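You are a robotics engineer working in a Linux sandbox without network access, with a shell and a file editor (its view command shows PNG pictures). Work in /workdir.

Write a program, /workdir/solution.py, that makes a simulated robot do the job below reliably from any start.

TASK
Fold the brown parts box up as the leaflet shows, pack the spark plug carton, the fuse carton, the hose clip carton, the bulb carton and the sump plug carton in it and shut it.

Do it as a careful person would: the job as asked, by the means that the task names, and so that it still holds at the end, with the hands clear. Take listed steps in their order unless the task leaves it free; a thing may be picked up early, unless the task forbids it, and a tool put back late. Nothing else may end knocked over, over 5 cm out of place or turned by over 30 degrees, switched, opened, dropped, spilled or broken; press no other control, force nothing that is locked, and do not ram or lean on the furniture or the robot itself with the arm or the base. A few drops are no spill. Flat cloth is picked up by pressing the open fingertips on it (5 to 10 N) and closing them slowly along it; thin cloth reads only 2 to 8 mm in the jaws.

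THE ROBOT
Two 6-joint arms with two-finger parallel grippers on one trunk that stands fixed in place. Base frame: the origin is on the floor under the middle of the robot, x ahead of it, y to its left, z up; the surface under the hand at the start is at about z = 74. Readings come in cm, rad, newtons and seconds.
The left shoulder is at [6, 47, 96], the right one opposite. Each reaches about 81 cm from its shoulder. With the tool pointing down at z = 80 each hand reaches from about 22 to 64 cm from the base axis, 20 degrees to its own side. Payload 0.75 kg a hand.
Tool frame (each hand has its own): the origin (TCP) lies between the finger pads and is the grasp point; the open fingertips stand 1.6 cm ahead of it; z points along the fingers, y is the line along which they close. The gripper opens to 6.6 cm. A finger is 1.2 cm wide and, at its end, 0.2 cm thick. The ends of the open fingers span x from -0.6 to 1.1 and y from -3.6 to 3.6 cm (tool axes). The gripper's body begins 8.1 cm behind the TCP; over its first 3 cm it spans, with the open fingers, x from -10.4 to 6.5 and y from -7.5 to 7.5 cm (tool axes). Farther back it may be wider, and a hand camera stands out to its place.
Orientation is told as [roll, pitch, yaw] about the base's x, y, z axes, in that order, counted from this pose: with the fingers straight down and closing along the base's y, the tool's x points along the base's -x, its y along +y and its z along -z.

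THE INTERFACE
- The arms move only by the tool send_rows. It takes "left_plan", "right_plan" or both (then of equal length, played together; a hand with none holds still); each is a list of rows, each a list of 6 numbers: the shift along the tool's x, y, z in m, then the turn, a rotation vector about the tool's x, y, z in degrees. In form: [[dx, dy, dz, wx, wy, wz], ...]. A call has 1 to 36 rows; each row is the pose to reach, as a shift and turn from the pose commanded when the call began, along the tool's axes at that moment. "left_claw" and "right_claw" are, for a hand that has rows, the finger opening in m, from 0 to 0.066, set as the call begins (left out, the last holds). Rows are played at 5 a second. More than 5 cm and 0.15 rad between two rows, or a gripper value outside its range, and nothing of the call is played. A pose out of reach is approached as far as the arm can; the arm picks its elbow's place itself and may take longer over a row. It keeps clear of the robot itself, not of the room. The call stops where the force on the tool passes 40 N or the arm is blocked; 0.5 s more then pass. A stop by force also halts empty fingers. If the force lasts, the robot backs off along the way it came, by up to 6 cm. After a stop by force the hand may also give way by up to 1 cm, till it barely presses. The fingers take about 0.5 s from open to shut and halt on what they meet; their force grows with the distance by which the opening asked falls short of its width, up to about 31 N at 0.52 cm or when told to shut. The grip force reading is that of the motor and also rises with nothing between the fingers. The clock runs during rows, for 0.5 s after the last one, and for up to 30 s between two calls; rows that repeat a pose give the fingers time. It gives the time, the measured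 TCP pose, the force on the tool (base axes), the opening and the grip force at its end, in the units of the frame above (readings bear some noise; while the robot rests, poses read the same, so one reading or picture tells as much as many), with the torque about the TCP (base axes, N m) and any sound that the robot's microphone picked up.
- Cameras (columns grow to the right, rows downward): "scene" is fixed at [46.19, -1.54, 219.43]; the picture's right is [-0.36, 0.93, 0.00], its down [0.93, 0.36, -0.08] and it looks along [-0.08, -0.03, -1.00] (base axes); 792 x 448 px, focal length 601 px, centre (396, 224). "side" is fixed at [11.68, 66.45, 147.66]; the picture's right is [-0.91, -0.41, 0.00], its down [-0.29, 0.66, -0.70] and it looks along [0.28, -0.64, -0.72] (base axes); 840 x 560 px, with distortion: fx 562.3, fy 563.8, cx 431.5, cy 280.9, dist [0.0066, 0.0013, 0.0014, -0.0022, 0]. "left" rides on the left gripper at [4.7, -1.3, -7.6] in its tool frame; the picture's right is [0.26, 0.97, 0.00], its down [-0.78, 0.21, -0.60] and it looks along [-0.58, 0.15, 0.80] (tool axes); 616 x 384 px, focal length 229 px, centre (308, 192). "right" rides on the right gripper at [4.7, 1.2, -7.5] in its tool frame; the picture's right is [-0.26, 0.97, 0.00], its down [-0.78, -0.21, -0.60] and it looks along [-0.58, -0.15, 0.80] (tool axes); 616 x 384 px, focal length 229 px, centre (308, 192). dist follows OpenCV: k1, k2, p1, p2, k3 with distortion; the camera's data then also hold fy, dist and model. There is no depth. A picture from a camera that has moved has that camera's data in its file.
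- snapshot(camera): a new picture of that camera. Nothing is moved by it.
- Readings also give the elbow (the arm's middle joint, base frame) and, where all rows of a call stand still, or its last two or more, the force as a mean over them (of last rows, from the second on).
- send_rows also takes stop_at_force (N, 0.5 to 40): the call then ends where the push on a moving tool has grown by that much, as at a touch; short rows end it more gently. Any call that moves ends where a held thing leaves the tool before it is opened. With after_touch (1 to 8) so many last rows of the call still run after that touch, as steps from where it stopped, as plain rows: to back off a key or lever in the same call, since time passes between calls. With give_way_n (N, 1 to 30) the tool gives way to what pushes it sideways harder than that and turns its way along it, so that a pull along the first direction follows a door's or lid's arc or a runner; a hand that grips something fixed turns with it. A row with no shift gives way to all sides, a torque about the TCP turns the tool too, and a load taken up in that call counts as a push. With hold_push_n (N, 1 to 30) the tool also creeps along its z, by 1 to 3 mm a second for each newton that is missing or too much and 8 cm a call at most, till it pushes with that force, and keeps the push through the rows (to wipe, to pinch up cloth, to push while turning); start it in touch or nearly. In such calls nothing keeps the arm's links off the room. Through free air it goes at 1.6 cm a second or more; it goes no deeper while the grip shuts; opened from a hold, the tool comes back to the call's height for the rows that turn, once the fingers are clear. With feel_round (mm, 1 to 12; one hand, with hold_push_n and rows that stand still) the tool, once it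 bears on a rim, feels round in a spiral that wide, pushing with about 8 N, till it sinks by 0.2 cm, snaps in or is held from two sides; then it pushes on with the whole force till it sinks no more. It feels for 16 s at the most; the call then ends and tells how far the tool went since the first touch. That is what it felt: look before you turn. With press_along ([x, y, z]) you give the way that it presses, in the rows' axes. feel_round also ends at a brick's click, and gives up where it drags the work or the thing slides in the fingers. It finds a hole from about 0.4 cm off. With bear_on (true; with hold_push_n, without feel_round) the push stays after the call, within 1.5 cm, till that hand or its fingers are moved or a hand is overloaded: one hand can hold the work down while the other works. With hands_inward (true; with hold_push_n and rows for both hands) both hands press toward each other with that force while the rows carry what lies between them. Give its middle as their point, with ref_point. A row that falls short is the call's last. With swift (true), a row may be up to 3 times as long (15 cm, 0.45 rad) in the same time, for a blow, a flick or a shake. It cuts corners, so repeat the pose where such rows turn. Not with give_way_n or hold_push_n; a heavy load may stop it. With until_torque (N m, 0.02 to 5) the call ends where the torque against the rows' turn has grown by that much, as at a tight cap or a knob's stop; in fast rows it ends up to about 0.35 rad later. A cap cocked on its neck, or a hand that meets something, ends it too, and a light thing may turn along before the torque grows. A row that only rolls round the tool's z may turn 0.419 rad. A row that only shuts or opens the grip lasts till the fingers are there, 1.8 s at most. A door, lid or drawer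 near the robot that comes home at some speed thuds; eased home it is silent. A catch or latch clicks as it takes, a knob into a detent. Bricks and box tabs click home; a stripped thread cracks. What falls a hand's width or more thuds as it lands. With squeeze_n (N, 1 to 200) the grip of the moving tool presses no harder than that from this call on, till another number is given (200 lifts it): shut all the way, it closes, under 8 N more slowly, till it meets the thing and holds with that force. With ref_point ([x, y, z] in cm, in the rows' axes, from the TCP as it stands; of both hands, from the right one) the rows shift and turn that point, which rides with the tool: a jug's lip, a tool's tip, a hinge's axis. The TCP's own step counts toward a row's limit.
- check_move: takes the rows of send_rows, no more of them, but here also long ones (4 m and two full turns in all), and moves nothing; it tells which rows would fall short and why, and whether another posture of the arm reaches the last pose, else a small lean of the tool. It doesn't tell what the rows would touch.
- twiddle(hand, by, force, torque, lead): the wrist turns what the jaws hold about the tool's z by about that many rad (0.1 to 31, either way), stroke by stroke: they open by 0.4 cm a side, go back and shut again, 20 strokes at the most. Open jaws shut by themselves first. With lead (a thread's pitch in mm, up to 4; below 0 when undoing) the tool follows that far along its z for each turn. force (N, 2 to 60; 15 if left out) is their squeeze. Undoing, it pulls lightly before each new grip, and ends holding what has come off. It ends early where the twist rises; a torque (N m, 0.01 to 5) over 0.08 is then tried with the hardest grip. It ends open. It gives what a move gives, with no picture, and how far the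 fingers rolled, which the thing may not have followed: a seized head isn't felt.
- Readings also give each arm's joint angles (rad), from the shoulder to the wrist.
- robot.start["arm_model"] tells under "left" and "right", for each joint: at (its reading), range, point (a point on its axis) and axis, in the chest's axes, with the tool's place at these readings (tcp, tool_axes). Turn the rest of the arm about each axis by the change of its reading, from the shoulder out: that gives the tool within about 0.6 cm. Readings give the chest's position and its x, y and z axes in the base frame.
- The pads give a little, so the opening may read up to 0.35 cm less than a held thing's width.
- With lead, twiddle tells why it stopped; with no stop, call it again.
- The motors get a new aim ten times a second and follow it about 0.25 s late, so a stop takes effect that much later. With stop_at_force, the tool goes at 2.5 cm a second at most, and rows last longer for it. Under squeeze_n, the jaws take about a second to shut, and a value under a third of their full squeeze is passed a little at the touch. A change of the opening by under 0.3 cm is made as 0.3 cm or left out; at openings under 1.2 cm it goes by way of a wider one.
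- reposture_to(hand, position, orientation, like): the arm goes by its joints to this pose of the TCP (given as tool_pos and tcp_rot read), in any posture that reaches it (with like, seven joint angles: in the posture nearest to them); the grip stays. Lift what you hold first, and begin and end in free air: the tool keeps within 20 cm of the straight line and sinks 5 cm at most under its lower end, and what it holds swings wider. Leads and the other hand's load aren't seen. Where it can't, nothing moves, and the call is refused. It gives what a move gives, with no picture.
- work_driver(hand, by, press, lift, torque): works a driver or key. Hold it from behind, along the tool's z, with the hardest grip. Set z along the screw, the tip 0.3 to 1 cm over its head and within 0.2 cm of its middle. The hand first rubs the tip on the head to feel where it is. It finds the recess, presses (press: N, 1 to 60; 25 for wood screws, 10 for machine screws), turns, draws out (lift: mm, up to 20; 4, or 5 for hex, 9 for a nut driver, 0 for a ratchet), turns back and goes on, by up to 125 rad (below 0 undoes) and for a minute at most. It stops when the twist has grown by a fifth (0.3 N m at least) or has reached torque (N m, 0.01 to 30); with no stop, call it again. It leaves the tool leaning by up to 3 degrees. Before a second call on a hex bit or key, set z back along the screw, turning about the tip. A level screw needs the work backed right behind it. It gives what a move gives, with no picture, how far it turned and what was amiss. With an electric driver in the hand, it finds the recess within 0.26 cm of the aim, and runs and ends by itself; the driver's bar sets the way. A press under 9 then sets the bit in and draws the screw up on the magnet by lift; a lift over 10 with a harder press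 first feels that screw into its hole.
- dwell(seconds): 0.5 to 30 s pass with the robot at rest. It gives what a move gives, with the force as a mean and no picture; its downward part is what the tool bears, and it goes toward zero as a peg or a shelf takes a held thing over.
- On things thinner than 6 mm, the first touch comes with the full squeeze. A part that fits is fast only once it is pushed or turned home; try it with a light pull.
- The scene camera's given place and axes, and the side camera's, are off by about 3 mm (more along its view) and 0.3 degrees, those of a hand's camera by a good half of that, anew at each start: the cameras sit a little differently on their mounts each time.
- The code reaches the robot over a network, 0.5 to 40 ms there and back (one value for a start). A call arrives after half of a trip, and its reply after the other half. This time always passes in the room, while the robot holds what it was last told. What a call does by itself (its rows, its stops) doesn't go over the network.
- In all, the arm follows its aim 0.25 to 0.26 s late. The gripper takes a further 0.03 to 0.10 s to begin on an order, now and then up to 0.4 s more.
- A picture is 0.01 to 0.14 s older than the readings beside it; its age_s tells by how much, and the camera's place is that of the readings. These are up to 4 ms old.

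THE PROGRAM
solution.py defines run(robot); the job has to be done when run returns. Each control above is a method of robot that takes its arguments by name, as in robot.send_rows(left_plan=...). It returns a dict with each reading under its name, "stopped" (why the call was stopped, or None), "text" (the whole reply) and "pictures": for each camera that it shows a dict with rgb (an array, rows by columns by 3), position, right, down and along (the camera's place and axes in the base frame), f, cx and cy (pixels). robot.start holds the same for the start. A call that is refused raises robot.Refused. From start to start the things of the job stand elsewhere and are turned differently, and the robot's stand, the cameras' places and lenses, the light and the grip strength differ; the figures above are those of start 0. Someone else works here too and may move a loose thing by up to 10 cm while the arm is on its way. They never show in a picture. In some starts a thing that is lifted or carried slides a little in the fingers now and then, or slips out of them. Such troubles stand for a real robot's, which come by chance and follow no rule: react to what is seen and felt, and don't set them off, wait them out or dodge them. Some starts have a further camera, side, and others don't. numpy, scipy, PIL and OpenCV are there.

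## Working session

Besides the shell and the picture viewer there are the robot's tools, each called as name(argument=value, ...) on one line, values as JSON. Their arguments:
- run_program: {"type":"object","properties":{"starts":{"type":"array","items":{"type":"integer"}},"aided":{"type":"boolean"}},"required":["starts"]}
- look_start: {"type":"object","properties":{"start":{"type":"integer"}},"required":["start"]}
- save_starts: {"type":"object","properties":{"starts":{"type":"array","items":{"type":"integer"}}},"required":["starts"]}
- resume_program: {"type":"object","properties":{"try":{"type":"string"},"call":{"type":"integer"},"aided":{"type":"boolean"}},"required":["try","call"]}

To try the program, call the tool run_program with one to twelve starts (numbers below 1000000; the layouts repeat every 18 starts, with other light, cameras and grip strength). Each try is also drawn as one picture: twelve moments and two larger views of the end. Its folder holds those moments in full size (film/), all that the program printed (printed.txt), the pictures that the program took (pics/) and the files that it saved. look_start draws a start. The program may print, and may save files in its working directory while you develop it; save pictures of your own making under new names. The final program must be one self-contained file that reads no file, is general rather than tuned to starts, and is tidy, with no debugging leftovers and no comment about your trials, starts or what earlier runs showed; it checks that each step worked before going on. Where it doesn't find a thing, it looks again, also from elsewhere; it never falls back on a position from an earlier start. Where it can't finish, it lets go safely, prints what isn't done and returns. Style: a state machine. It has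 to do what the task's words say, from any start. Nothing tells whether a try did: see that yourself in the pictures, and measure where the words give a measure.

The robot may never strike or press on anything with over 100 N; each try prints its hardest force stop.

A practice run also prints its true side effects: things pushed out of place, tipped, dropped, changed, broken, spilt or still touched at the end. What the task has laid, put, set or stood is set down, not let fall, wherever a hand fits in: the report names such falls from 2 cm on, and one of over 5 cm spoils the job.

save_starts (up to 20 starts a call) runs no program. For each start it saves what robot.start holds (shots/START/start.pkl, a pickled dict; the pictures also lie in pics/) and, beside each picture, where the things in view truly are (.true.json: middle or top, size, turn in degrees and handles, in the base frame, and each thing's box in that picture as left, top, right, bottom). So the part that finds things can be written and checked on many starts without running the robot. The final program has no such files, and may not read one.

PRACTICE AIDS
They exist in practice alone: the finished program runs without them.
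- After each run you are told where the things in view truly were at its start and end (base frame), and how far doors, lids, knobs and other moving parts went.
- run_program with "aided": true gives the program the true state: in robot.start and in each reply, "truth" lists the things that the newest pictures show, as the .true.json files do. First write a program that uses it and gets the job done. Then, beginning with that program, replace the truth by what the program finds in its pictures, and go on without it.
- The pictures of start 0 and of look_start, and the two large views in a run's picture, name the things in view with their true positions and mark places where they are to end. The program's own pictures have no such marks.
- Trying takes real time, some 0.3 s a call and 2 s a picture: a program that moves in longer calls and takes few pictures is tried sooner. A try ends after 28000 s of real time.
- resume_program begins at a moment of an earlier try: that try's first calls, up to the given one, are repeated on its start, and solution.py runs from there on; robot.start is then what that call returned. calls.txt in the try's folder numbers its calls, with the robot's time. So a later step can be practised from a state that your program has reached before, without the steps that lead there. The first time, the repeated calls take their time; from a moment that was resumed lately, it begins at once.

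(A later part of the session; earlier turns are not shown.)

run_program(starts=[33,19,31,35,20,21,22,23,25,26,27,28], aided=true)

```text
start 33: the program ran to its end; ended at 1095 s after 684 calls; force stops 0; side effects: none; picture: runs/074_start33/film.png
truly, at the start (base frame, cm): brown parts box middle [44.2, 5.6, 74.1], turned 171.0 degrees; spark plug carton middle [38.7, 34.1, 75.1], turned -120.0 degrees; brown parts box inside top [44.2, 5.4, 74.3], turned 171.0 degrees; fuse carton middle [25.4, 27.9, 75.0], turned 162.0 degrees; hose clip carton middle [45.3, 48.1, 75.2], turned 133.0 degrees; bulb carton middle [25.6, -28.0, 75.1], turned 14.0 degrees; sump plug carton middle [58.5, -28.8, 75.1], turned 2.0 degrees; brown parts box right back ear middle [30.0, -2.3, 74.1], turned to 0.0 degrees (shut 90.0, open 0.0); brown parts box back wall middle [42.6, -4.3, 74.1], turned to -0.0 degrees (shut 90.0, open 0.0); brown parts box right lid wing middle [29.5, -12.2, 74.1], turned to 0.0 degrees (shut 90.0, open 0.0); brown parts box lid middle [41.1, -13.8, 74.1], turned to 0.0 degrees (shut 90.0, open 0.0); brown parts box right side middle [31.6, 7.6, 74.1], turned to 0.0 degrees (shut 90.0, open 0.0); brown parts box inner wall middle [46.8, 21.4, 74.1], turned to -0.0 degrees (shut 90.0, open 0.0); brown parts box wall top middle [46.3, 18.5, 74.1], turned to -0.0 degrees (shut 90.0, open 0.0); brown parts box lid flap middle [39.7, -22.8, 74.1], turned to 0.0 degrees (shut 90.0, open 0.0); brown parts box front wall middle [45.8, 15.6, 74.1], turned to -0.0 degrees (shut 90.0, open 0.0)
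truly, at the end (base frame, cm): brown parts box middle [35.5, 3.4, 74.1], turned -177.0 degrees; spark plug carton middle [38.9, 6.3, 75.4], turned -176.0 degrees; brown parts box inside top [35.5, 3.2, 74.3], turned -177.0 degrees; hose clip carton middle [40.5, 0.9, 75.5], turned 93.0 degrees; bulb carton middle [35.6, 0.8, 75.4], turned -87.0 degrees; sump plug carton middle [30.6, 0.4, 75.4], turned 94.0 degrees; amber lens middle [37.8, 76.2, 75.9], turned -90.0 degrees; clear lens middle [37.8, 85.9, 75.9], turned -90.0 degrees
truly, parts that move: brown parts box right back ear turns from 90 (shut) to 0 (open) degrees: 0 at the start, -57.8 to 169 on the way, 99.5 at the end; brown parts box back wall turns from 90 (shut) to 0 (open) degrees: -0 at the start, -1.3 to 90.6 on the way, 88.1 at the end; brown parts box right lid wing turns from 90 (shut) to 0 (open) degrees: 0 at the start, 0 to 153.8 on the way, 91.2 at the end; brown parts box lid turns from 90 (shut) to 0 (open) degrees: 0 at the start, -0.2 to 93.4 on the way, 91.8 at the end; brown parts box right side turns from 90 (shut) to 0 (open) degrees: 0 at the start, 0 to 154.6 on the way, 90.3 at the end; brown parts box inner wall turns from 90 (shut) to 0 (open) degrees: -0 at the start, -0.1 to 140.4 on the way, 88.3 at the end; brown parts box wall top turns from 90 (shut) to 0 (open) degrees: -0 at the start, -0.3 to 94 on the way, 91 at the end; brown parts box lid flap turns from 90 (shut) to 0 (open) degrees: 0 at the start, 0 to 136.2 on the way, 88 at the end

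start 19: the program ran to its end; ended at 827 s after 561 calls; force stops 0; side effects: none; picture: runs/074_start19/film.png
truly, at the start (base frame, cm): brown parts box middle [36.6, 5.7, 74.1], turned 161.0 degrees; spark plug carton middle [25.6, 29.8, 75.1], turned -7.0 degrees; brown parts box inside top [36.6, 5.5, 74.3], turned 161.0 degrees; fuse carton middle [59.8, 26.0, 75.0], turned 2.0 degrees; hose clip carton middle [41.5, 34.2, 75.2], turned -71.0 degrees; bulb carton middle [38.1, -35.9, 75.1], turned 110.0 degrees; sump plug carton middle [46.0, -34.4, 75.1], turned -59.0 degrees; brown parts box inner wall middle [41.9, 20.8, 74.1], turned to -0.0 degrees (shut 90.0, open 0.0); brown parts box wall top middle [41.0, 18.0, 74.1], turned to -0.0 degrees (shut 90.0, open 0.0); brown parts box front wall middle [40.0, 15.2, 74.1], turned to -0.0 degrees (shut 90.0, open 0.0); brown parts box back wall middle [33.3, -3.8, 74.1], turned to -0.0 degrees (shut 90.0, open 0.0); brown parts box lid middle [30.1, -12.8, 74.1], turned to -0.0 degrees (shut 90.0, open 0.0); brown parts box right front ear middle [27.9, 19.4, 74.1], turned to -0.0 degrees (shut 90.0, open 0.0); brown parts box left front ear middle [52.0, 10.9, 74.1], turned to -0.0 degrees (shut 90.0, open 0.0); brown parts box left back ear middle [45.4, -8.0, 74.1], turned to 0.0 degrees (shut 90.0, open 0.0); brown parts box left lid wing middle [41.0, -17.0, 74.1], turned to 0.0 degrees (shut 90.0, open 0.0)
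truly, at the end (base frame, cm): brown parts box middle [39.7, 2.6, 74.1], turned 177.0 degrees; spark plug carton middle [30.1, 39.8, 75.1], turned 179.0 degrees; brown parts box inside top [39.7, 2.4, 74.3], turned 177.0 degrees; fuse carton middle [58.1, 31.8, 75.0], turned 0.0 degrees; hose clip carton middle [48.0, 33.8, 75.2], turned -72.0 degrees; bulb carton middle [37.5, -44.0, 75.1], turned 0.0 degrees; sump plug carton middle [47.7, -36.1, 75.1], turned 90.0 degrees; amber lens middle [37.8, 76.2, 75.9], turned -90.0 degrees; clear lens middle [37.8, 85.9, 75.9], turned -90.0 degrees; chrome bezel middle [48.8, 84.6, 76.0], turned -90.0 degrees; red lens middle [37.8, 95.6, 75.9], turned -90.0 degrees
truly, parts that move: brown parts box inner wall turns from 90 (shut) to 0 (open) degrees: -0 at the start, -0.1 to 141.1 on the way, 80.5 at the end; brown parts box wall top turns from 90 (shut) to 0 (open) degrees: -0 at the start, -0.4 to 69.9 on the way, 39.6 at the end; brown parts box front wall turns from 90 (shut) to 0 (open) degrees: -0 at the start, -0 to 90.6 on the way, 52.2 at the end; brown parts box back wall turns from 90 (shut) to 0 (open) degrees: -0 at the start, -1.1 to 0.2 on the way, -0 at the end; brown parts box lid turns from 90 (shut) to 0 (open) degrees: -0 at the start, -0.1 to 0.9 on the way, 0 at the end; brown parts box right front ear turns from 90 (shut) to 0 (open) degrees: -0 at the start, -59.9 to 150.6 on the way, 88.9 at the end; brown parts box left front ear turns from 90 (shut) to 0 (open) degrees: -0 at the start, -70.4 to 150.6 on the way, 88.9 at the end; brown parts box left back ear turns from 90 (shut) to 0 (open) degrees: 0 at the start, -70.4 to 0.1 on the way, -36.8 at the end

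start 31: the program ran to its end; ended at 1227 s after 787 calls; force stops 0; side effects: none; picture: runs/074_start31/film.png
truly, at the start (base frame, cm): brown parts box middle [41.0, -6.7, 74.1], turned 158.0 degrees; spark plug carton middle [63.8, 8.3, 75.1], turned -98.0 degrees; brown parts box inside top [41.0, -6.9, 74.3], turned 158.0 degrees; fuse carton middle [45.0, 23.2, 75.0], turned 165.0 degrees; hose clip carton middle [21.8, 28.9, 75.2], turned -90.0 degrees; bulb carton middle [42.5, -44.6, 75.1], turned 72.0 degrees; sump plug carton middle [25.9, -45.2, 75.1], turned -138.0 degrees; brown parts box right front ear middle [32.9, 7.3, 74.1], turned to -0.0 degrees (shut 90.0, open 0.0); brown parts box lid middle [33.7, -24.9, 74.1], turned to -0.0 degrees (shut 90.0, open 0.0); brown parts box left lid wing middle [44.5, -29.6, 74.1], turned to 0.0 degrees (shut 90.0, open 0.0); brown parts box lid flap middle [30.4, -33.4, 74.1], turned to 0.0 degrees (shut 90.0, open 0.0); brown parts box back wall middle [37.3, -16.1, 74.1], turned to -0.0 degrees (shut 90.0, open 0.0); brown parts box left back ear middle [49.2, -20.8, 74.1], turned to 0.0 degrees (shut 90.0, open 0.0); brown parts box wall top middle [45.9, 5.4, 74.1], turned to -0.0 degrees (shut 90.0, open 0.0); brown parts box right side middle [29.1, -2.0, 74.1], turned to 0.0 degrees (shut 90.0, open 0.0); brown parts box front wall middle [44.8, 2.6, 74.1], turned to -0.0 degrees (shut 90.0, open 0.0)
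truly, at the end (base frame, cm): brown parts box middle [36.2, 2.1, 74.1], turned -178.0 degrees; spark plug carton middle [40.1, 5.3, 75.4], turned 1.0 degrees; brown parts box inside top [36.2, 2.0, 74.3], turned -178.0 degrees; fuse carton middle [31.4, 4.6, 75.3], turned -178.0 degrees; hose clip carton middle [41.5, 0.3, 75.5], turned -87.0 degrees; bulb carton middle [36.7, -0.7, 75.4], turned 93.0 degrees; sump plug carton middle [31.4, -1.1, 75.4], turned 92.0 degrees; amber lens middle [37.8, 66.2, 75.9], turned -90.0 degrees; clear lens middle [37.8, 75.9, 75.9], turned -90.0 degrees; red lens middle [37.8, 85.6, 75.9], turned -90.0 degrees; chrome bezel middle [48.8, 74.6, 76.0], turned -90.0 degrees; bezel rest middle [48.8, 74.6, 74.8], turned -90.0 degrees
truly, parts that move: brown parts box right front ear turns from 90 (shut) to 0 (open) degrees: -0 at the start, -54.6 to 150.7 on the way, 89.6 at the end; brown parts box lid turns from 90 (shut) to 0 (open) degrees: -0 at the start, -0.1 to 94.4 on the way, 94.4 at the end; brown parts box left lid wing turns from 90 (shut) to 0 (open) degrees: 0 at the start, 0 to 161.3 on the way, 95.5 at the end; brown parts box lid flap turns from 90 (shut) to 0 (open) degrees: 0 at the start, 0 to 132.1 on the way, 85.3 at the end; brown parts box back wall turns from 90 (shut) to 0 (open) degrees: -0 at the start, -0.7 to 90.6 on the way, 88.2 at the end; brown parts box left back ear turns from 90 (shut) to 0 (open) degrees: 0 at the start, -37.9 to 159.3 on the way, 94.3 at the end; brown parts box wall top turns from 90 (shut) to 0 (open) degrees: -0 at the start, -0.6 to 93.2 on the way, 91 at the end; brown parts box right side turns from 90 (shut) to 0 (open) degrees: 0 at the start, 0 to 153.7 on the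 way, 90.1 at the end

start 35: the program ran to its end; ended at 1101 s after 685 calls; force stops 0; side effects: none; picture: runs/074_start35/film.png
truly, at the start (base frame, cm): brown parts box middle [40.2, -10.6, 74.1], turned -15.0 degrees; spark plug carton middle [26.4, 24.5, 75.1], turned -52.0 degrees; brown parts box inside top [40.2, -10.5, 74.3], turned -15.0 degrees; fuse carton middle [37.0, 37.9, 75.0], turned -91.0 degrees; hose clip carton middle [50.4, 33.4, 75.2], turned 43.0 degrees; bulb carton middle [24.9, -32.1, 75.1], turned 50.0 degrees; sump plug carton middle [47.7, -42.2, 75.1], turned 120.0 degrees; brown parts box front wall middle [37.5, -20.3, 74.1], turned to -0.0 degrees (shut 90.0, open 0.0); brown parts box left lid wing middle [34.2, 11.7, 74.1], turned to 0.0 degrees (shut 90.0, open 0.0); brown parts box wall top middle [36.7, -23.2, 74.1], turned to -0.0 degrees (shut 90.0, open 0.0); brown parts box inner wall middle [35.9, -26.0, 74.1], turned to -0.0 degrees (shut 90.0, open 0.0); brown parts box left back ear middle [30.5, 2.4, 74.1], turned to 0.0 degrees (shut 90.0, open 0.0); brown parts box left front ear middle [25.2, -16.8, 74.1], turned to -0.0 degrees (shut 90.0, open 0.0); brown parts box lid middle [45.4, 8.3, 74.1], turned to 0.0 degrees (shut 90.0, open 0.0); brown parts box right front ear middle [49.9, -23.7, 74.1], turned to -0.0 degrees (shut 90.0, open 0.0); brown parts box left side middle [27.8, -7.2, 74.1], turned to 0.0 degrees (shut 90.0, open 0.0)
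truly, at the end (base frame, cm): brown parts box middle [35.6, -3.1, 74.1], turned -4.0 degrees; spark plug carton middle [38.8, -5.3, 75.4], turned 176.0 degrees; brown parts box inside top [35.6, -2.9, 74.3], turned -4.0 degrees; fuse carton middle [30.5, -5.2, 75.3], turned -3.0 degrees; hose clip carton middle [40.7, -0.2, 75.5], turned -92.0 degrees; bulb carton middle [35.9, -0.2, 75.4], turned -93.0 degrees; sump plug carton middle [30.9, 0.0, 75.4], turned -94.0 degrees; amber lens middle [37.8, 66.2, 75.9], turned -90.0 degrees; clear lens middle [37.8, 75.9, 75.9], turned -90.0 degrees; red lens middle [37.8, 85.6, 75.9], turned -90.0 degrees; chrome bezel middle [48.8, 74.6, 76.0], turned -90.0 degrees; bezel rest middle [48.8, 74.6, 74.8], turned -90.0 degrees
truly, parts that move: brown parts box front wall turns from 90 (shut) to 0 (open) degrees: -0 at the start, -0 to 90.6 on the way, 89.5 at the end; brown parts box left lid wing turns from 90 (shut) to 0 (open) degrees: 0 at the start, 0 to 153.4 on the way, 91 at the end; brown parts box wall top turns from 90 (shut) to 0 (open) degrees: -0 at the start, -0.5 to 94 on the way, 90.9 at the end; brown parts box inner wall turns from 90 (shut) to 0 (open) degrees: -0 at the start, -0.2 to 140.8 on the way, 88.3 at the end; brown parts box left back ear turns from 90 (shut) to 0 (open) degrees: 0 at the start, -56.7 to 168.4 on the way, 99.8 at the end; brown parts box left front ear turns from 90 (shut) to 0 (open) degrees: -0 at the start, -56.6 to 151 on the way, 89.6 at the end; brown parts box lid turns from 90 (shut) to 0 (open) degrees: 0 at the start, -0.1 to 94.2 on the way, 93 at the end; brown parts box right front ear turns from 90 (shut) to 0 (open) degrees: -0 at the start, -69.4 to 150.5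 on the way, 89.6 at the end

start 20: the program ran to its end; ended at 1314 s after 833 calls; force stops 2, the hardest at 40 N; side effects: none; picture: runs/074_start20/film.png
truly, at the start (base frame, cm): brown parts box middle [41.0, 2.0, 74.1], turned 172.0 degrees; spark plug carton middle [27.0, 41.8, 75.1], turned 19.0 degrees; brown parts box inside top [40.9, 1.8, 74.3], turned 172.0 degrees; fuse carton middle [42.8, 44.6, 75.0], turned 35.0 degrees; hose clip carton middle [54.2, 31.7, 75.2], turned 151.0 degrees; bulb carton middle [44.2, -41.0, 75.1], turned -85.0 degrees; sump plug carton middle [33.6, -35.9, 75.1], turned 161.0 degrees; brown parts box inner wall middle [43.3, 17.8, 74.1], turned to -0.0 degrees (shut 90.0, open 0.0); brown parts box wall top middle [42.9, 14.9, 74.1], turned to -0.0 degrees (shut 90.0, open 0.0); brown parts box right front ear middle [29.7, 13.7, 74.1], turned to -0.0 degrees (shut 90.0, open 0.0); brown parts box front wall middle [42.4, 11.9, 74.1], turned to -0.0 degrees (shut 90.0, open 0.0); brown parts box right back ear middle [26.9, -6.1, 74.1], turned to 0.0 degrees (shut 90.0, open 0.0); brown parts box right lid wing middle [26.5, -16.1, 74.1], turned to 0.0 degrees (shut 90.0, open 0.0); brown parts box right side middle [28.3, 3.8, 74.1], turned to 0.0 degrees (shut 90.0, open 0.0); brown parts box back wall middle [39.5, -8.0, 74.1], turned to -0.0 degrees (shut 90.0, open 0.0); brown parts box left front ear middle [55.1, 10.0, 74.1], turned to -0.0 degrees (shut 90.0, open 0.0)
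truly, at the end (base frame, cm): brown parts box middle [35.9, 3.2, 74.1], turned -178.0 degrees; spark plug carton middle [39.7, 6.2, 75.4], turned 3.0 degrees; brown parts box inside top [35.9, 3.0, 74.3], turned -178.0 degrees; fuse carton middle [30.8, 5.8, 75.3], turned 2.0 degrees; hose clip carton middle [40.9, 0.5, 75.5], turned 92.0 degrees; bulb carton middle [36.2, 0.4, 75.4], turned -89.0 degrees; sump plug carton middle [31.0, 0.4, 75.4], turned -88.0 degrees; amber lens middle [37.8, 76.2, 75.9], turned -90.0 degrees; clear lens middle [37.8, 85.9, 75.9], turned -90.0 degrees; chrome bezel middle [48.8, 84.6, 76.0], turned -90.0 degrees; red lens middle [37.8, 95.6, 75.9], turned -90.0 degrees
truly, parts that move: brown parts box inner wall turns from 90 (shut) to 0 (open) degrees: -0 at the start, -0.1 to 140.2 on the way, 94.5 at the end; brown parts box wall top turns from 90 (shut) to 0 (open) degrees: -0 at the start, -0.4 to 87.3 on the way, 84.7 at the end; brown parts box right front ear turns from 90 (shut) to 0 (open) degrees: -0 at the start, -58.3 to 151.3 on the way, 89.6 at the end; brown parts box front wall turns from 90 (shut) to 0 (open) degrees: -0 at the start, -0 to 90.6 on the way, 89.5 at the end; brown parts box right back ear turns from 90 (shut) to 0 (open) degrees: 0 at the start, -59 to 170.7 on the way, 101.1 at the end; brown parts box right lid wing turns from 90 (shut) to 0 (open) degrees: 0 at the start, 0 to 155.2 on the way, 92.1 at the end; brown parts box right side turns from 90 (shut) to 0 (open) degrees: 0 at the start, 0 to 155 on the way, 91.2 at the end; brown parts box back wall turns from 90 (shut) to 0 (open) degrees: -0 at the start, -1.4 to 90.6 on the way, 87.9 at the end

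start 21: the program ran to its end; ended at 1094 s after 681 calls; force stops 0; side effects: none; picture: runs/074_start21/film.png
truly, at the start (base frame, cm): brown parts box middle [38.7, 0.5, 74.1], turned 162.0 degrees; spark plug carton middle [49.2, 24.2, 75.1], turned -124.0 degrees; brown parts box inside top [38.7, 0.4, 74.3], turned 162.0 degrees; fuse carton middle [40.1, 28.9, 75.0], turned -97.0 degrees; hose clip carton middle [33.0, 26.3, 75.2], turned -98.0 degrees; bulb carton middle [30.3, -42.7, 75.1], turned -70.0 degrees; sump plug carton middle [49.6, -41.0, 75.1], turned -22.0 degrees; brown parts box lid middle [32.6, -18.1, 74.1], turned to -0.0 degrees (shut 90.0, open 0.0); brown parts box left lid wing middle [43.6, -22.1, 74.1], turned to 0.0 degrees (shut 90.0, open 0.0); brown parts box lid flap middle [29.7, -26.7, 74.1], turned to 0.0 degrees (shut 90.0, open 0.0); brown parts box back wall middle [35.6, -9.0, 74.1], turned to -0.0 degrees (shut 90.0, open 0.0); brown parts box left back ear middle [47.7, -13.0, 74.1], turned to 0.0 degrees (shut 90.0, open 0.0); brown parts box right lid wing middle [21.4, -14.7, 74.1], turned to 0.0 degrees (shut 90.0, open 0.0); brown parts box right front ear middle [29.7, 14.1, 74.1], turned to -0.0 degrees (shut 90.0, open 0.0); brown parts box right side middle [26.6, 4.6, 74.1], turned to 0.0 degrees (shut 90.0, open 0.0); brown parts box right back ear middle [23.4, -4.9, 74.1], turned to 0.0 degrees (shut 90.0, open 0.0)
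truly, at the end (base frame, cm): brown parts box middle [35.8, 3.1, 74.1], turned -179.0 degrees; spark plug carton middle [39.7, 5.7, 75.4], turned -180.0 degrees; brown parts box inside top [35.8, 2.9, 74.3], turned -179.0 degrees; fuse carton middle [30.9, 5.8, 75.3], turned 2.0 degrees; hose clip carton middle [40.5, 1.0, 75.5], turned -89.0 degrees; sump plug carton middle [30.7, 0.5, 75.4], turned 91.0 degrees; amber lens middle [37.8, 71.2, 75.9], turned -90.0 degrees; clear lens middle [37.8, 80.9, 75.9], turned -90.0 degrees; red lens middle [37.8, 90.6, 75.9], turned -90.0 degrees; chrome bezel middle [48.8, 79.6, 76.0], turned -90.0 degrees; bezel rest middle [48.8, 79.6, 74.8], turned -90.0 degrees
truly, parts that move: brown parts box lid turns from 90 (shut) to 0 (open) degrees: -0 at the start, -0.2 to 93.3 on the way, 93 at the end; brown parts box left lid wing turns from 90 (shut) to 0 (open) degrees: 0 at the start, 0 to 163.6 on the way, 97.1 at the end; brown parts box lid flap turns from 90 (shut) to 0 (open) degrees: 0 at the start, 0 to 130.5 on the way, 86.8 at the end; brown parts box back wall turns from 90 (shut) to 0 (open) degrees: -0 at the start, -0.5 to 90.7 on the way, 87.8 at the end; brown parts box left back ear turns from 90 (shut) to 0 (open) degrees: 0 at the start, -37.9 to 159.9 on the way, 94.6 at the end; brown parts box right lid wing turns from 90 (shut) to 0 (open) degrees: 0 at the start, 0 to 155.6 on the way, 92.4 at the end; brown parts box right front ear turns from 90 (shut) to 0 (open) degrees: -0 at the start, -59.1 to 151.3 on the way, 89.6 at the end; brown parts box right side turns from 90 (shut) to 0 (open) degrees: 0 at the start, 0 to 156 on the way, 90.2 at the end

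start 22: the program ran to its end; ended at 1098 s after 689 calls; force stops 0; side effects: none; picture: runs/074_start22/film.png
truly, at the start (base frame, cm): brown parts box middle [35.8, 2.8, 74.1], turned 173.0 degrees; spark plug carton middle [38.2, 27.9, 75.1], turned 137.0 degrees; brown parts box inside top [35.8, 2.7, 74.3], turned 173.0 degrees; fuse carton middle [26.9, 43.8, 75.0], turned -16.0 degrees; hose clip carton middle [61.6, 23.2, 75.2], turned -3.0 degrees; bulb carton middle [24.4, -45.3, 75.1], turned -106.0 degrees; sump plug carton middle [42.6, -40.3, 75.1], turned -117.0 degrees; brown parts box lid middle [33.3, -16.6, 74.1], turned to 0.0 degrees (shut 90.0, open 0.0); brown parts box left lid wing middle [44.8, -18.5, 74.1], turned to 0.0 degrees (shut 90.0, open 0.0); brown parts box back wall middle [34.5, -7.2, 74.1], turned to -0.0 degrees (shut 90.0, open 0.0); brown parts box left back ear middle [47.2, -8.7, 74.1], turned to 0.0 degrees (shut 90.0, open 0.0); brown parts box lid flap middle [32.1, -25.7, 74.1], turned to 0.0 degrees (shut 90.0, open 0.0); brown parts box inner wall middle [37.9, 18.7, 74.1], turned to -0.0 degrees (shut 90.0, open 0.0); brown parts box wall top middle [37.5, 15.8, 74.1], turned to -0.0 degrees (shut 90.0, open 0.0); brown parts box front wall middle [37.1, 12.8, 74.1], turned to -0.0 degrees (shut 90.0, open 0.0); brown parts box right lid wing middle [21.6, -15.4, 74.1], turned to 0.0 degrees (shut 90.0, open 0.0)
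truly, at the end (base frame, cm): brown parts box middle [35.7, 1.7, 74.1], turned -179.0 degrees; spark plug carton middle [39.2, 4.6, 75.4], turned -178.0 degrees; brown parts box inside top [35.7, 1.5, 74.3], turned -179.0 degrees; fuse carton middle [30.4, 4.3, 75.3], turned 2.0 degrees; bulb carton middle [35.8, -1.0, 75.4], turned -89.0 degrees; sump plug carton middle [30.6, -0.8, 75.4], turned -89.0 degrees; amber lens middle [37.8, 76.2, 75.9], turned -90.0 degrees; clear lens middle [37.8, 85.9, 75.9], turned -90.0 degrees; chrome bezel middle [48.8, 84.6, 76.0], turned -90.0 degrees; red lens middle [37.8, 95.6, 75.9], turned -90.0 degrees
truly, parts that move: brown parts box lid turns from 90 (shut) to 0 (open) degrees: 0 at the start, -0.2 to 94.3 on the way, 94.3 at the end; brown parts box left lid wing turns from 90 (shut) to 0 (open) degrees: 0 at the start, 0 to 166.1 on the way, 98.6 at the end; brown parts box back wall turns from 90 (shut) to 0 (open) degrees: -0 at the start, -0.9 to 90.6 on the way, 88.2 at the end; brown parts box left back ear turns from 90 (shut) to 0 (open) degrees: 0 at the start, -54.7 to 155.3 on the way, 92.4 at the end; brown parts box lid flap turns from 90 (shut) to 0 (open) degrees: 0 at the start, 0 to 129.5 on the way, 85.5 at the end; brown parts box inner wall turns from 90 (shut) to 0 (open) degrees: -0 at the start, -0.1 to 139.7 on the way, 88 at the end; brown parts box wall top turns from 90 (shut) to 0 (open) degrees: -0 at the start, -0.3 to 93.8 on the way, 91.2 at the end; brown parts box front wall turns from 90 (shut) to 0 (open) degrees: -0 at the start, -0 to 90.5 on the way, 89.5 at the end

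start 23: the program ran to its end; ended at 1124 s after 719 calls; force stops 0; side effects: none; picture: runs/074_start23/film.png
truly, at the start (base frame, cm): brown parts box middle [39.3, 6.6, 74.1], turned -175.0 degrees; spark plug carton middle [40.0, 37.6, 75.1], turned 147.0 degrees; brown parts box inside top [39.3, 6.5, 74.3], turned -175.0 degrees; fuse carton middle [55.1, 26.3, 75.0], turned 48.0 degrees; hose clip carton middle [64.6, 38.0, 75.2], turned 20.0 degrees; bulb carton middle [40.2, -46.6, 75.1], turned 89.0 degrees; sump plug carton middle [41.6, -30.3, 75.1], turned 137.0 degrees; brown parts box inner wall middle [37.8, 22.6, 74.1], turned to -0.0 degrees (shut 90.0, open 0.0); brown parts box wall top middle [38.0, 19.6, 74.1], turned to -0.0 degrees (shut 90.0, open 0.0); brown parts box front wall middle [38.3, 16.7, 74.1], turned to -0.0 degrees (shut 90.0, open 0.0); brown parts box left front ear middle [51.1, 17.8, 74.1], turned to -0.0 degrees (shut 90.0, open 0.0); brown parts box right front ear middle [25.6, 15.4, 74.1], turned to -0.0 degrees (shut 90.0, open 0.0); brown parts box left side middle [52.0, 7.8, 74.1], turned to 0.0 degrees (shut 90.0, open 0.0); brown parts box right back ear middle [27.5, -4.5, 74.1], turned to 0.0 degrees (shut 90.0, open 0.0); brown parts box right lid wing middle [29.5, -14.3, 74.1], turned to 0.0 degrees (shut 90.0, open 0.0); brown parts box back wall middle [40.2, -3.4, 74.1], turned to -0.0 degrees (shut 90.0, open 0.0)
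truly, at the end (base frame, cm): brown parts box middle [35.7, 2.1, 74.1], turned -179.0 degrees; spark plug carton middle [39.7, 5.0, 75.4], turned 180.0 degrees; brown parts box inside top [35.7, 2.0, 74.3], turned -179.0 degrees; fuse carton middle [31.0, 4.6, 75.3], turned 1.0 degrees; hose clip carton middle [40.8, -0.3, 75.5], turned -90.0 degrees; bulb carton middle [35.9, -0.5, 75.4], turned -90.0 degrees; sump plug carton middle [30.7, -0.6, 75.4], turned -89.0 degrees
truly, parts that move: brown parts box inner wall turns from 90 (shut) to 0 (open) degrees: -0 at the start, -0.2 to 140.2 on the way, 88.2 at the end; brown parts box wall top turns from 90 (shut) to 0 (open) degrees: -0 at the start, -0.5 to 94.8 on the way, 91.1 at the end; brown parts box front wall turns from 90 (shut) to 0 (open) degrees: -0 at the start, -0 to 90.6 on the way, 89.5 at the end; brown parts box left front ear turns from 90 (shut) to 0 (open) degrees: -0 at the start, -70.7 to 151 on the way, 89.6 at the end; brown parts box right front ear turns from 90 (shut) to 0 (open) degrees: -0 at the start, -54.6 to 90.4 on the way, 89.6 at the end; brown parts box left side turns from 90 (shut) to 0 (open) degrees: 0 at the start, 0 to 158.6 on the way, 90.2 at the end; brown parts box right back ear turns from 90 (shut) to 0 (open) degrees: 0 at the start, -54.6 to 162.7 on the way, 96.3 at the end; brown parts box right lid wing turns from 90 (shut) to 0 (open) degrees: 0 at the start, 0 to 154.8 on the way, 91.6 at the end

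start 25: the program ran to its end; ended at 1139 s after 715 calls; force stops 0; side effects: none; picture: runs/074_start25/film.png
truly, at the start (base frame, cm): brown parts box middle [44.1, -9.6, 74.1], turned 27.0 degrees; spark plug carton middle [49.1, 45.0, 75.1], turned 159.0 degrees; brown parts box inside top [44.0, -9.5, 74.3], turned 27.0 degrees; fuse carton middle [33.7, 30.1, 75.0], turned -106.0 degrees; hose clip carton middle [59.2, 26.5, 75.2], turned -25.0 degrees; bulb carton middle [26.6, -30.2, 75.1], turned -145.0 degrees; sump plug carton middle [45.2, -35.9, 75.1], turned 61.0 degrees; brown parts box left side middle [32.7, -15.5, 74.1], turned to 0.0 degrees (shut 90.0, open 0.0); brown parts box front wall middle [48.6, -18.6, 74.1], turned to -0.0 degrees (shut 90.0, open 0.0); brown parts box left front ear middle [37.2, -24.4, 74.1], turned to -0.0 degrees (shut 90.0, open 0.0); brown parts box wall top middle [50.0, -21.3, 74.1], turned to -0.0 degrees (shut 90.0, open 0.0); brown parts box back wall middle [39.5, -0.7, 74.1], turned to -0.0 degrees (shut 90.0, open 0.0); brown parts box left back ear middle [28.1, -6.5, 74.1], turned to 0.0 degrees (shut 90.0, open 0.0); brown parts box inner wall middle [51.3, -23.9, 74.1], turned to -0.0 degrees (shut 90.0, open 0.0); brown parts box lid flap middle [31.0, 16.0, 74.1], turned to 0.0 degrees (shut 90.0, open 0.0); brown parts box right side middle [55.5, -3.8, 74.1], turned to 0.0 degrees (shut 90.0, open 0.0)
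truly, at the end (base frame, cm): brown parts box middle [35.4, -2.3, 74.1], turned -1.0 degrees; spark plug carton middle [38.7, -4.3, 75.4], turned -1.0 degrees; brown parts box inside top [35.4, -2.2, 74.3], turned -1.0 degrees; fuse carton middle [30.5, -4.6, 75.3], turned -1.0 degrees; hose clip carton middle [40.6, 0.2, 76.6], turned -91.0 degrees; bulb carton middle [35.7, 0.0, 75.4], turned -93.0 degrees; sump plug carton middle [30.0, 0.4, 75.4], turned 88.0 degrees
truly, parts that move: brown parts box left side turns from 90 (shut) to 0 (open) degrees: 0 at the start, 0 to 153.3 on the way, 90.3 at the end; brown parts box front wall turns from 90 (shut) to 0 (open) degrees: -0 at the start, -0 to 90.6 on the way, 89.5 at the end; brown parts box left front ear turns from 90 (shut) to 0 (open) degrees: -0 at the start, -53.3 to 151 on the way, 89.6 at the end; brown parts box wall top turns from 90 (shut) to 0 (open) degrees: -0 at the start, -0.1 to 94.8 on the way, 91.3 at the end; brown parts box back wall turns from 90 (shut) to 0 (open) degrees: -0 at the start, -3.1 to 90.6 on the way, 90.2 at the end; brown parts box left back ear turns from 90 (shut) to 0 (open) degrees: 0 at the start, -53.4 to 164.1 on the way, 97 at the end; brown parts box inner wall turns from 90 (shut) to 0 (open) degrees: -0 at the start, -0 to 140.2 on the way, 88 at the end; brown parts box lid flap turns from 90 (shut) to 0 (open) degrees: 0 at the start, 0 to 127.4 on the way, 86.9 at the end

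start 26: the program ran to its end; ended at 1061 s after 672 calls; force stops 0; side effects: none; picture: runs/074_start26/film.png
truly, at the start (base frame, cm): brown parts box middle [38.9, 14.3, 74.1], turned 171.0 degrees; spark plug carton middle [32.0, 49.0, 75.1], turned 36.0 degrees; brown parts box inside top [38.9, 14.2, 74.3], turned 171.0 degrees; fuse carton middle [56.1, 45.9, 75.0], turned 164.0 degrees; hose clip carton middle [43.1, 39.2, 75.2], turned -160.0 degrees; bulb carton middle [38.5, -49.3, 75.1], turned 134.0 degrees; sump plug carton middle [50.5, -32.3, 75.1], turned -40.0 degrees; brown parts box inner wall middle [41.5, 30.1, 74.1], turned to -0.0 degrees (shut 90.0, open 0.0); brown parts box wall top middle [41.0, 27.2, 74.1], turned to -0.0 degrees (shut 90.0, open 0.0); brown parts box front wall middle [40.5, 24.3, 74.1], turned to -0.0 degrees (shut 90.0, open 0.0); brown parts box left front ear middle [53.1, 22.1, 74.1], turned to -0.0 degrees (shut 90.0, open 0.0); brown parts box lid middle [35.7, -5.1, 74.1], turned to 0.0 degrees (shut 90.0, open 0.0); brown parts box lid flap middle [34.2, -14.0, 74.1], turned to 0.0 degrees (shut 90.0, open 0.0); brown parts box back wall middle [37.3, 4.4, 74.1], turned to -0.0 degrees (shut 90.0, open 0.0); brown parts box right lid wing middle [24.1, -3.5, 74.1], turned to 0.0 degrees (shut 90.0, open 0.0); brown parts box right front ear middle [27.9, 26.3, 74.1], turned to -0.0 degrees (shut 90.0, open 0.0)
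truly, at the end (base frame, cm): brown parts box middle [35.1, 2.4, 74.1], turned -179.0 degrees; spark plug carton middle [39.0, 4.9, 75.4], turned 0.0 degrees; brown parts box inside top [35.1, 2.2, 74.3], turned -179.0 degrees; fuse carton middle [30.5, 5.2, 75.3], turned -180.0 degrees; hose clip carton middle [40.0, -0.1, 75.5], turned 90.0 degrees; bulb carton middle [35.2, -0.1, 75.4], turned -89.0 degrees; sump plug carton middle [30.1, -0.3, 75.4], turned 90.0 degrees; amber lens middle [32.8, 81.2, 75.9], turned -90.0 degrees; clear lens middle [32.8, 90.9, 75.9], turned -90.0 degrees; chrome bezel middle [43.8, 89.6, 76.0], turned -90.0 degrees
truly, parts that move: brown parts box inner wall turns from 90 (shut) to 0 (open) degrees: -0 at the start, -0 to 140 on the way, 88 at the end; brown parts box wall top turns from 90 (shut) to 0 (open) degrees: -0 at the start, -0.3 to 94.2 on the way, 91.2 at the end; brown parts box front wall turns from 90 (shut) to 0 (open) degrees: -0 at the start, -0 to 90.6 on the way, 89.5 at the end; brown parts box left front ear turns from 90 (shut) to 0 (open) degrees: -0 at the start, -70.4 to 150.2 on the way, 89.6 at the end; brown parts box lid turns from 90 (shut) to 0 (open) degrees: 0 at the start, -0.2 to 94.8 on the way, 94.4 at the end; brown parts box lid flap turns from 90 (shut) to 0 (open) degrees: 0 at the start, 0 to 130.4 on the way, 85.4 at the end; brown parts box back wall turns from 90 (shut) to 0 (open) degrees: -0 at the start, -0.7 to 90.6 on the way, 87.8 at the end; brown parts box right lid wing turns from 90 (shut) to 0 (open) degrees: 0 at the start, 0 to 155 on the way, 91.8 at the end

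start 27: the program ran to its end; ended at 1132 s after 728 calls; force stops 0; side effects: none; picture: runs/074_start27/film.png
truly, at the start (base frame, cm): brown parts box middle [43.3, 3.7, 74.1], turned 171.0 degrees; spark plug carton middle [26.3, 44.3, 75.1], turned 0.0 degrees; brown parts box inside top [43.3, 3.6, 74.3], turned 171.0 degrees; fuse carton middle [36.9, 43.5, 75.0], turned 117.0 degrees; hose clip carton middle [42.2, 33.8, 75.2], turned 141.0 degrees; bulb carton middle [50.1, -31.8, 75.1], turned 116.0 degrees; sump plug carton middle [65.7, -33.5, 75.1], turned 178.0 degrees; brown parts box right front ear middle [32.1, 15.5, 74.1], turned to -0.0 degrees (shut 90.0, open 0.0); brown parts box inner wall middle [45.7, 19.6, 74.1], turned to -0.0 degrees (shut 90.0, open 0.0); brown parts box wall top middle [45.3, 16.6, 74.1], turned to -0.0 degrees (shut 90.0, open 0.0); brown parts box front wall middle [44.8, 13.7, 74.1], turned to -0.0 degrees (shut 90.0, open 0.0); brown parts box right back ear middle [29.2, -4.3, 74.1], turned to 0.0 degrees (shut 90.0, open 0.0); brown parts box right lid wing middle [28.8, -14.3, 74.1], turned to 0.0 degrees (shut 90.0, open 0.0); brown parts box right side middle [30.6, 5.6, 74.1], turned to 0.0 degrees (shut 90.0, open 0.0); brown parts box back wall middle [41.8, -6.2, 74.1], turned to -0.0 degrees (shut 90.0, open 0.0); brown parts box lid middle [40.4, -15.7, 74.1], turned to -0.0 degrees (shut 90.0, open 0.0)
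truly, at the end (base frame, cm): brown parts box middle [35.8, 2.6, 74.1], turned -178.0 degrees; spark plug carton middle [39.4, 5.5, 75.4], turned -178.0 degrees; fuse carton middle [31.0, 5.1, 75.3], turned -178.0 degrees; hose clip carton middle [40.5, 0.5, 75.5], turned 93.0 degrees; bulb carton middle [36.2, 0.0, 75.4], turned -86.0 degrees; sump plug carton middle [30.8, -0.3, 75.4], turned -88.0 degrees; amber lens middle [37.8, 76.2, 75.9], turned -90.0 degrees; clear lens middle [37.8, 85.9, 75.9], turned -90.0 degrees; chrome bezel middle [48.8, 84.6, 76.0], turned -90.0 degrees; red lens middle [37.8, 95.6, 75.9], turned -90.0 degrees
truly, parts that move: brown parts box right front ear turns from 90 (shut) to 0 (open) degrees: -0 at the start, -55.5 to 150.8 on the way, 89.6 at the end; brown parts box inner wall turns from 90 (shut) to 0 (open) degrees: -0 at the start, -0 to 139.5 on the way, 93.9 at the end; brown parts box wall top turns from 90 (shut) to 0 (open) degrees: -0 at the start, -0.3 to 87.6 on the way, 85.3 at the end; brown parts box front wall turns from 90 (shut) to 0 (open) degrees: -0 at the start, -0 to 90.5 on the way, 89.5 at the end; brown parts box right back ear turns from 90 (shut) to 0 (open) degrees: 0 at the start, -55.5 to 164.5 on the way, 97.4 at the end; brown parts box right lid wing turns from 90 (shut) to 0 (open) degrees: 0 at the start, 0 to 156.5 on the way, 92.9 at the end; brown parts box right side turns from 90 (shut) to 0 (open) degrees: 0 at the start, 0 to 153.9 on the way, 90.1 at the end; brown parts box back wall turns from 90 (shut) to 0 (open) degrees: -0 at the start, -2.6 to 90.6 on the way, 89.8 at the end

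start 28: the program ran to its end; ended at 698 s after 442 calls; force stops 0; side effects: none; picture: runs/074_start28/film.png
truly, at the start (base frame, cm): brown parts box middle [42.6, 4.8, 74.1], turned -174.0 degrees; spark plug carton middle [31.6, 30.9, 75.1], turned 39.0 degrees; brown parts box inside top [42.6, 4.7, 74.3], turned -174.0 degrees; fuse carton middle [64.3, 34.3, 75.0], turned 89.0 degrees; hose clip carton middle [35.3, 41.6, 75.2], turned 37.0 degrees; bulb carton middle [25.8, -39.1, 75.1], turned -57.0 degrees; sump plug carton middle [53.7, -40.7, 75.1], turned 44.0 degrees; brown parts box inner wall middle [40.9, 20.8, 74.1], turned to -0.0 degrees (shut 90.0, open 0.0); brown parts box wall top middle [41.2, 17.8, 74.1], turned to -0.0 degrees (shut 90.0, open 0.0); brown parts box front wall middle [41.5, 14.9, 74.1], turned to -0.0 degrees (shut 90.0, open 0.0); brown parts box right back ear middle [30.9, -6.5, 74.1], turned to 0.0 degrees (shut 90.0, open 0.0); brown parts box right front ear middle [28.8, 13.4, 74.1], turned to -0.0 degrees (shut 90.0, open 0.0); brown parts box right lid wing middle [33.1, -16.2, 74.1], turned to 0.0 degrees (shut 90.0, open 0.0); brown parts box right side middle [29.9, 3.5, 74.1], turned to 0.0 degrees (shut 90.0, open 0.0); brown parts box left front ear middle [54.3, 16.1, 74.1], turned to -0.0 degrees (shut 90.0, open 0.0); brown parts box back wall middle [43.7, -5.2, 74.1], turned to -0.0 degrees (shut 90.0, open 0.0)
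truly, at the end (base frame, cm): brown parts box middle [41.5, 3.3, 74.2], turned 178.0 degrees; spark plug carton middle [46.6, 34.4, 75.1], turned -90.0 degrees; brown parts box inside top [41.5, 3.2, 74.3], turned 178.0 degrees; fuse carton middle [64.3, 34.3, 75.0], turned 89.0 degrees; hose clip carton middle [35.3, 41.6, 75.2], turned 37.0 degrees; bulb carton middle [25.8, -39.1, 75.1], turned -57.0 degrees; sump plug carton middle [53.7, -40.7, 75.1], turned 44.0 degrees; amber lens middle [37.8, 76.2, 75.9], turned -90.0 degrees; clear lens middle [37.8, 85.9, 75.9], turned -90.0 degrees; chrome bezel middle [48.8, 84.6, 76.0], turned -90.0 degrees; bezel rest middle [48.8, 84.6, 74.8], turned -90.0 degrees
truly, parts that move: brown parts box inner wall turns from 90 (shut) to 0 (open) degrees: -0 at the start, -0.2 to 140.7 on the way, 81.7 at the end; brown parts box wall top turns from 90 (shut) to 0 (open) degrees: -0 at the start, -0.5 to 75.8 on the way, 38.3 at the end; brown parts box front wall turns from 90 (shut) to 0 (open) degrees: -0 at the start, -0.1 to 90.6 on the way, 52.2 at the end; brown parts box right back ear turns from 90 (shut) to 0 (open) degrees: 0 at the start, -55.6 to 0.1 on the way, -28.2 at the end; brown parts box right front ear turns from 90 (shut) to 0 (open) degrees: -0 at the start, -55.5 to 151.1 on the way, 88.8 at the end; brown parts box right lid wing turns from 90 (shut) to 0 (open) degrees: 0 at the start, 0 to 0.2 on the way, 0.2 at the end; brown parts box right side turns from 90 (shut) to 0 (open) degrees: 0 at the start, 0 to 153.9 on the way, 91.3 at the end; brown parts box left front ear turns from 90 (shut) to 0 (open) degrees: -0 at the start, -71.8 to 149.3 on the way, 88.8 at the end
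```

```bash
cd /workdir/runs; for d in 074_*; do echo "== $d pries: $(awk '/start_panel/{if(n!="")printf "%s ",c; n=1; c=0} /ground/{c++} END{print c}' $d/out.txt) clamp: $(grep -c clamp_front $d/trace.txt) first: $(grep clamp_front $d/trace.txt | head -1 | sed 's/.*||//')"; grep -h "Could not\|Not done\|force on\|blocked\|Error" $d/out.txt | cut -c1-170; done
```

```text
== 074_start19 pries: 1 1 1 clamp: 23 first:  [0.14 0.13] 0 90.4 7.9 140.5 89.9 89.9 foot -4.61 1.70
Could not roll the front wall over the ears: the tabs do not hold
Could not roll the front wall over the ears: the tabs do not hold
Could not roll the front wall over the ears: the tabs do not hold
Not done: roll the front wall over the ears; turn the back ears in; fold the lid's wings and flap; raise the back wall; pack the cartons; shut the lid
== 074_start20 pries: 1 1 1 0 0 1 1 1 clamp: 13 first:  [-0.03  0.08] 0 90.5 9.2 140.2 90.0 89.9 foot -4.67 1.65
Could not roll the front wall over the ears: the tabs do not hold
   !! call 440 stopped: stopped in row 3 (left hand): the force on the tool passed its limit at 40 N (the readings are from after the stop); the commanded pose is now the
Could not fold the lid's wings and flap: stopped in row 3 (left hand): the force on the tool passed its limit at 40 N (the readings are from after the stop); the commande
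   !! call 475 stopped: stopped in row 2 (left hand): the force on the tool passed its limit at 40 N (the readings are from after the stop); the commanded pose is now the
Could not fold the lid's wings and flap: stopped in row 2 (left hand): the force on the tool passed its limit at 40 N (the readings are from after the stop); the commande
== 074_start21 pries: 1 1 1 1 1 1 clamp: 5 first:  [ 0.28 -0.08] -1 90.4 10.7 137.9 90.0 89.9 foot -4.59 1.69
== 074_start22 pries: 1 1 1 2 2 1 clamp: 5 first:  [0.3  0.74] -0 90.1 9.6 138.6 89.7 89.7 foot -4.58 1.72
== 074_start23 pries: 2 1 1 1 1 1 clamp: 5 first:  [0.06 0.23] -0 90.3 8.0 139.9 89.8 89.8 foot -4.57 1.73
Could not pack the cartons: stopped in row 7 (right hand): the held thing left the tool; the commanded pose is now the measured one
== 074_start25 pries: 3 1 2 1 1 1 clamp: 5 first:  [-0.    0.48] -0 90.3 9.1 139.6 89.8 89.8 foot -4.62 1.69
== 074_start26 pries: 2 1 1 1 1 1 clamp: 5 first:  [0.3  0.08] -0 90.2 9.4 139.0 89.7 89.8 foot -4.59 1.71
== 074_start27 pries: 3 1 1 1 1 1 clamp: 5 first:  [-0.18  0.15] 1 90.5 11.4 139.2 89.9 89.9 foot -4.73 1.59
Could not pack the cartons: stopped in row 4 (left hand): the held thing left the tool; the commanded pose is now the measured one
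== 074_start28 pries: 1 2 1 clamp: 10 first:  [-0.54  0.01] 0 90.4 7.9 140.6 89.9 89.9 foot -4.61 1.70
Could not roll the front wall over the ears: the tabs do not hold
Could not roll the front wall over the ears: the inner wall jams
Could not roll the front wall over the ears: the tabs do not hold
Not done: roll the front wall over the ears; turn the back ears in; fold the lid's wings and flap; raise the back wall; pack the cartons; shut the lid
== 074_start31 pries: 1 1 2 1 1 1 clamp: 5 first:  [-0.15  0.11] 1 90.3 10.2 138.5 89.8 89.8 foot -4.61 1.69
Could not pack the cartons: the spark plug carton does not go into the box
== 074_start33 pries: 1 1 1 1 1 1 clamp: 5 first:  [0.61 0.04] 0 90.4 9.0 140.2 90.0 89.9 foot -4.66 1.66
== 074_start35 pries: 1 1 1 1 1 1 clamp: 7 first:  [ 0.12 -0.51] -0 90.4 7.9 140.8 90.0 90.0 foot -4.63 1.69
Could not pack the cartons: stopped in row 8 (left hand): the held thing left the tool; the commanded pose is now the measured one
```

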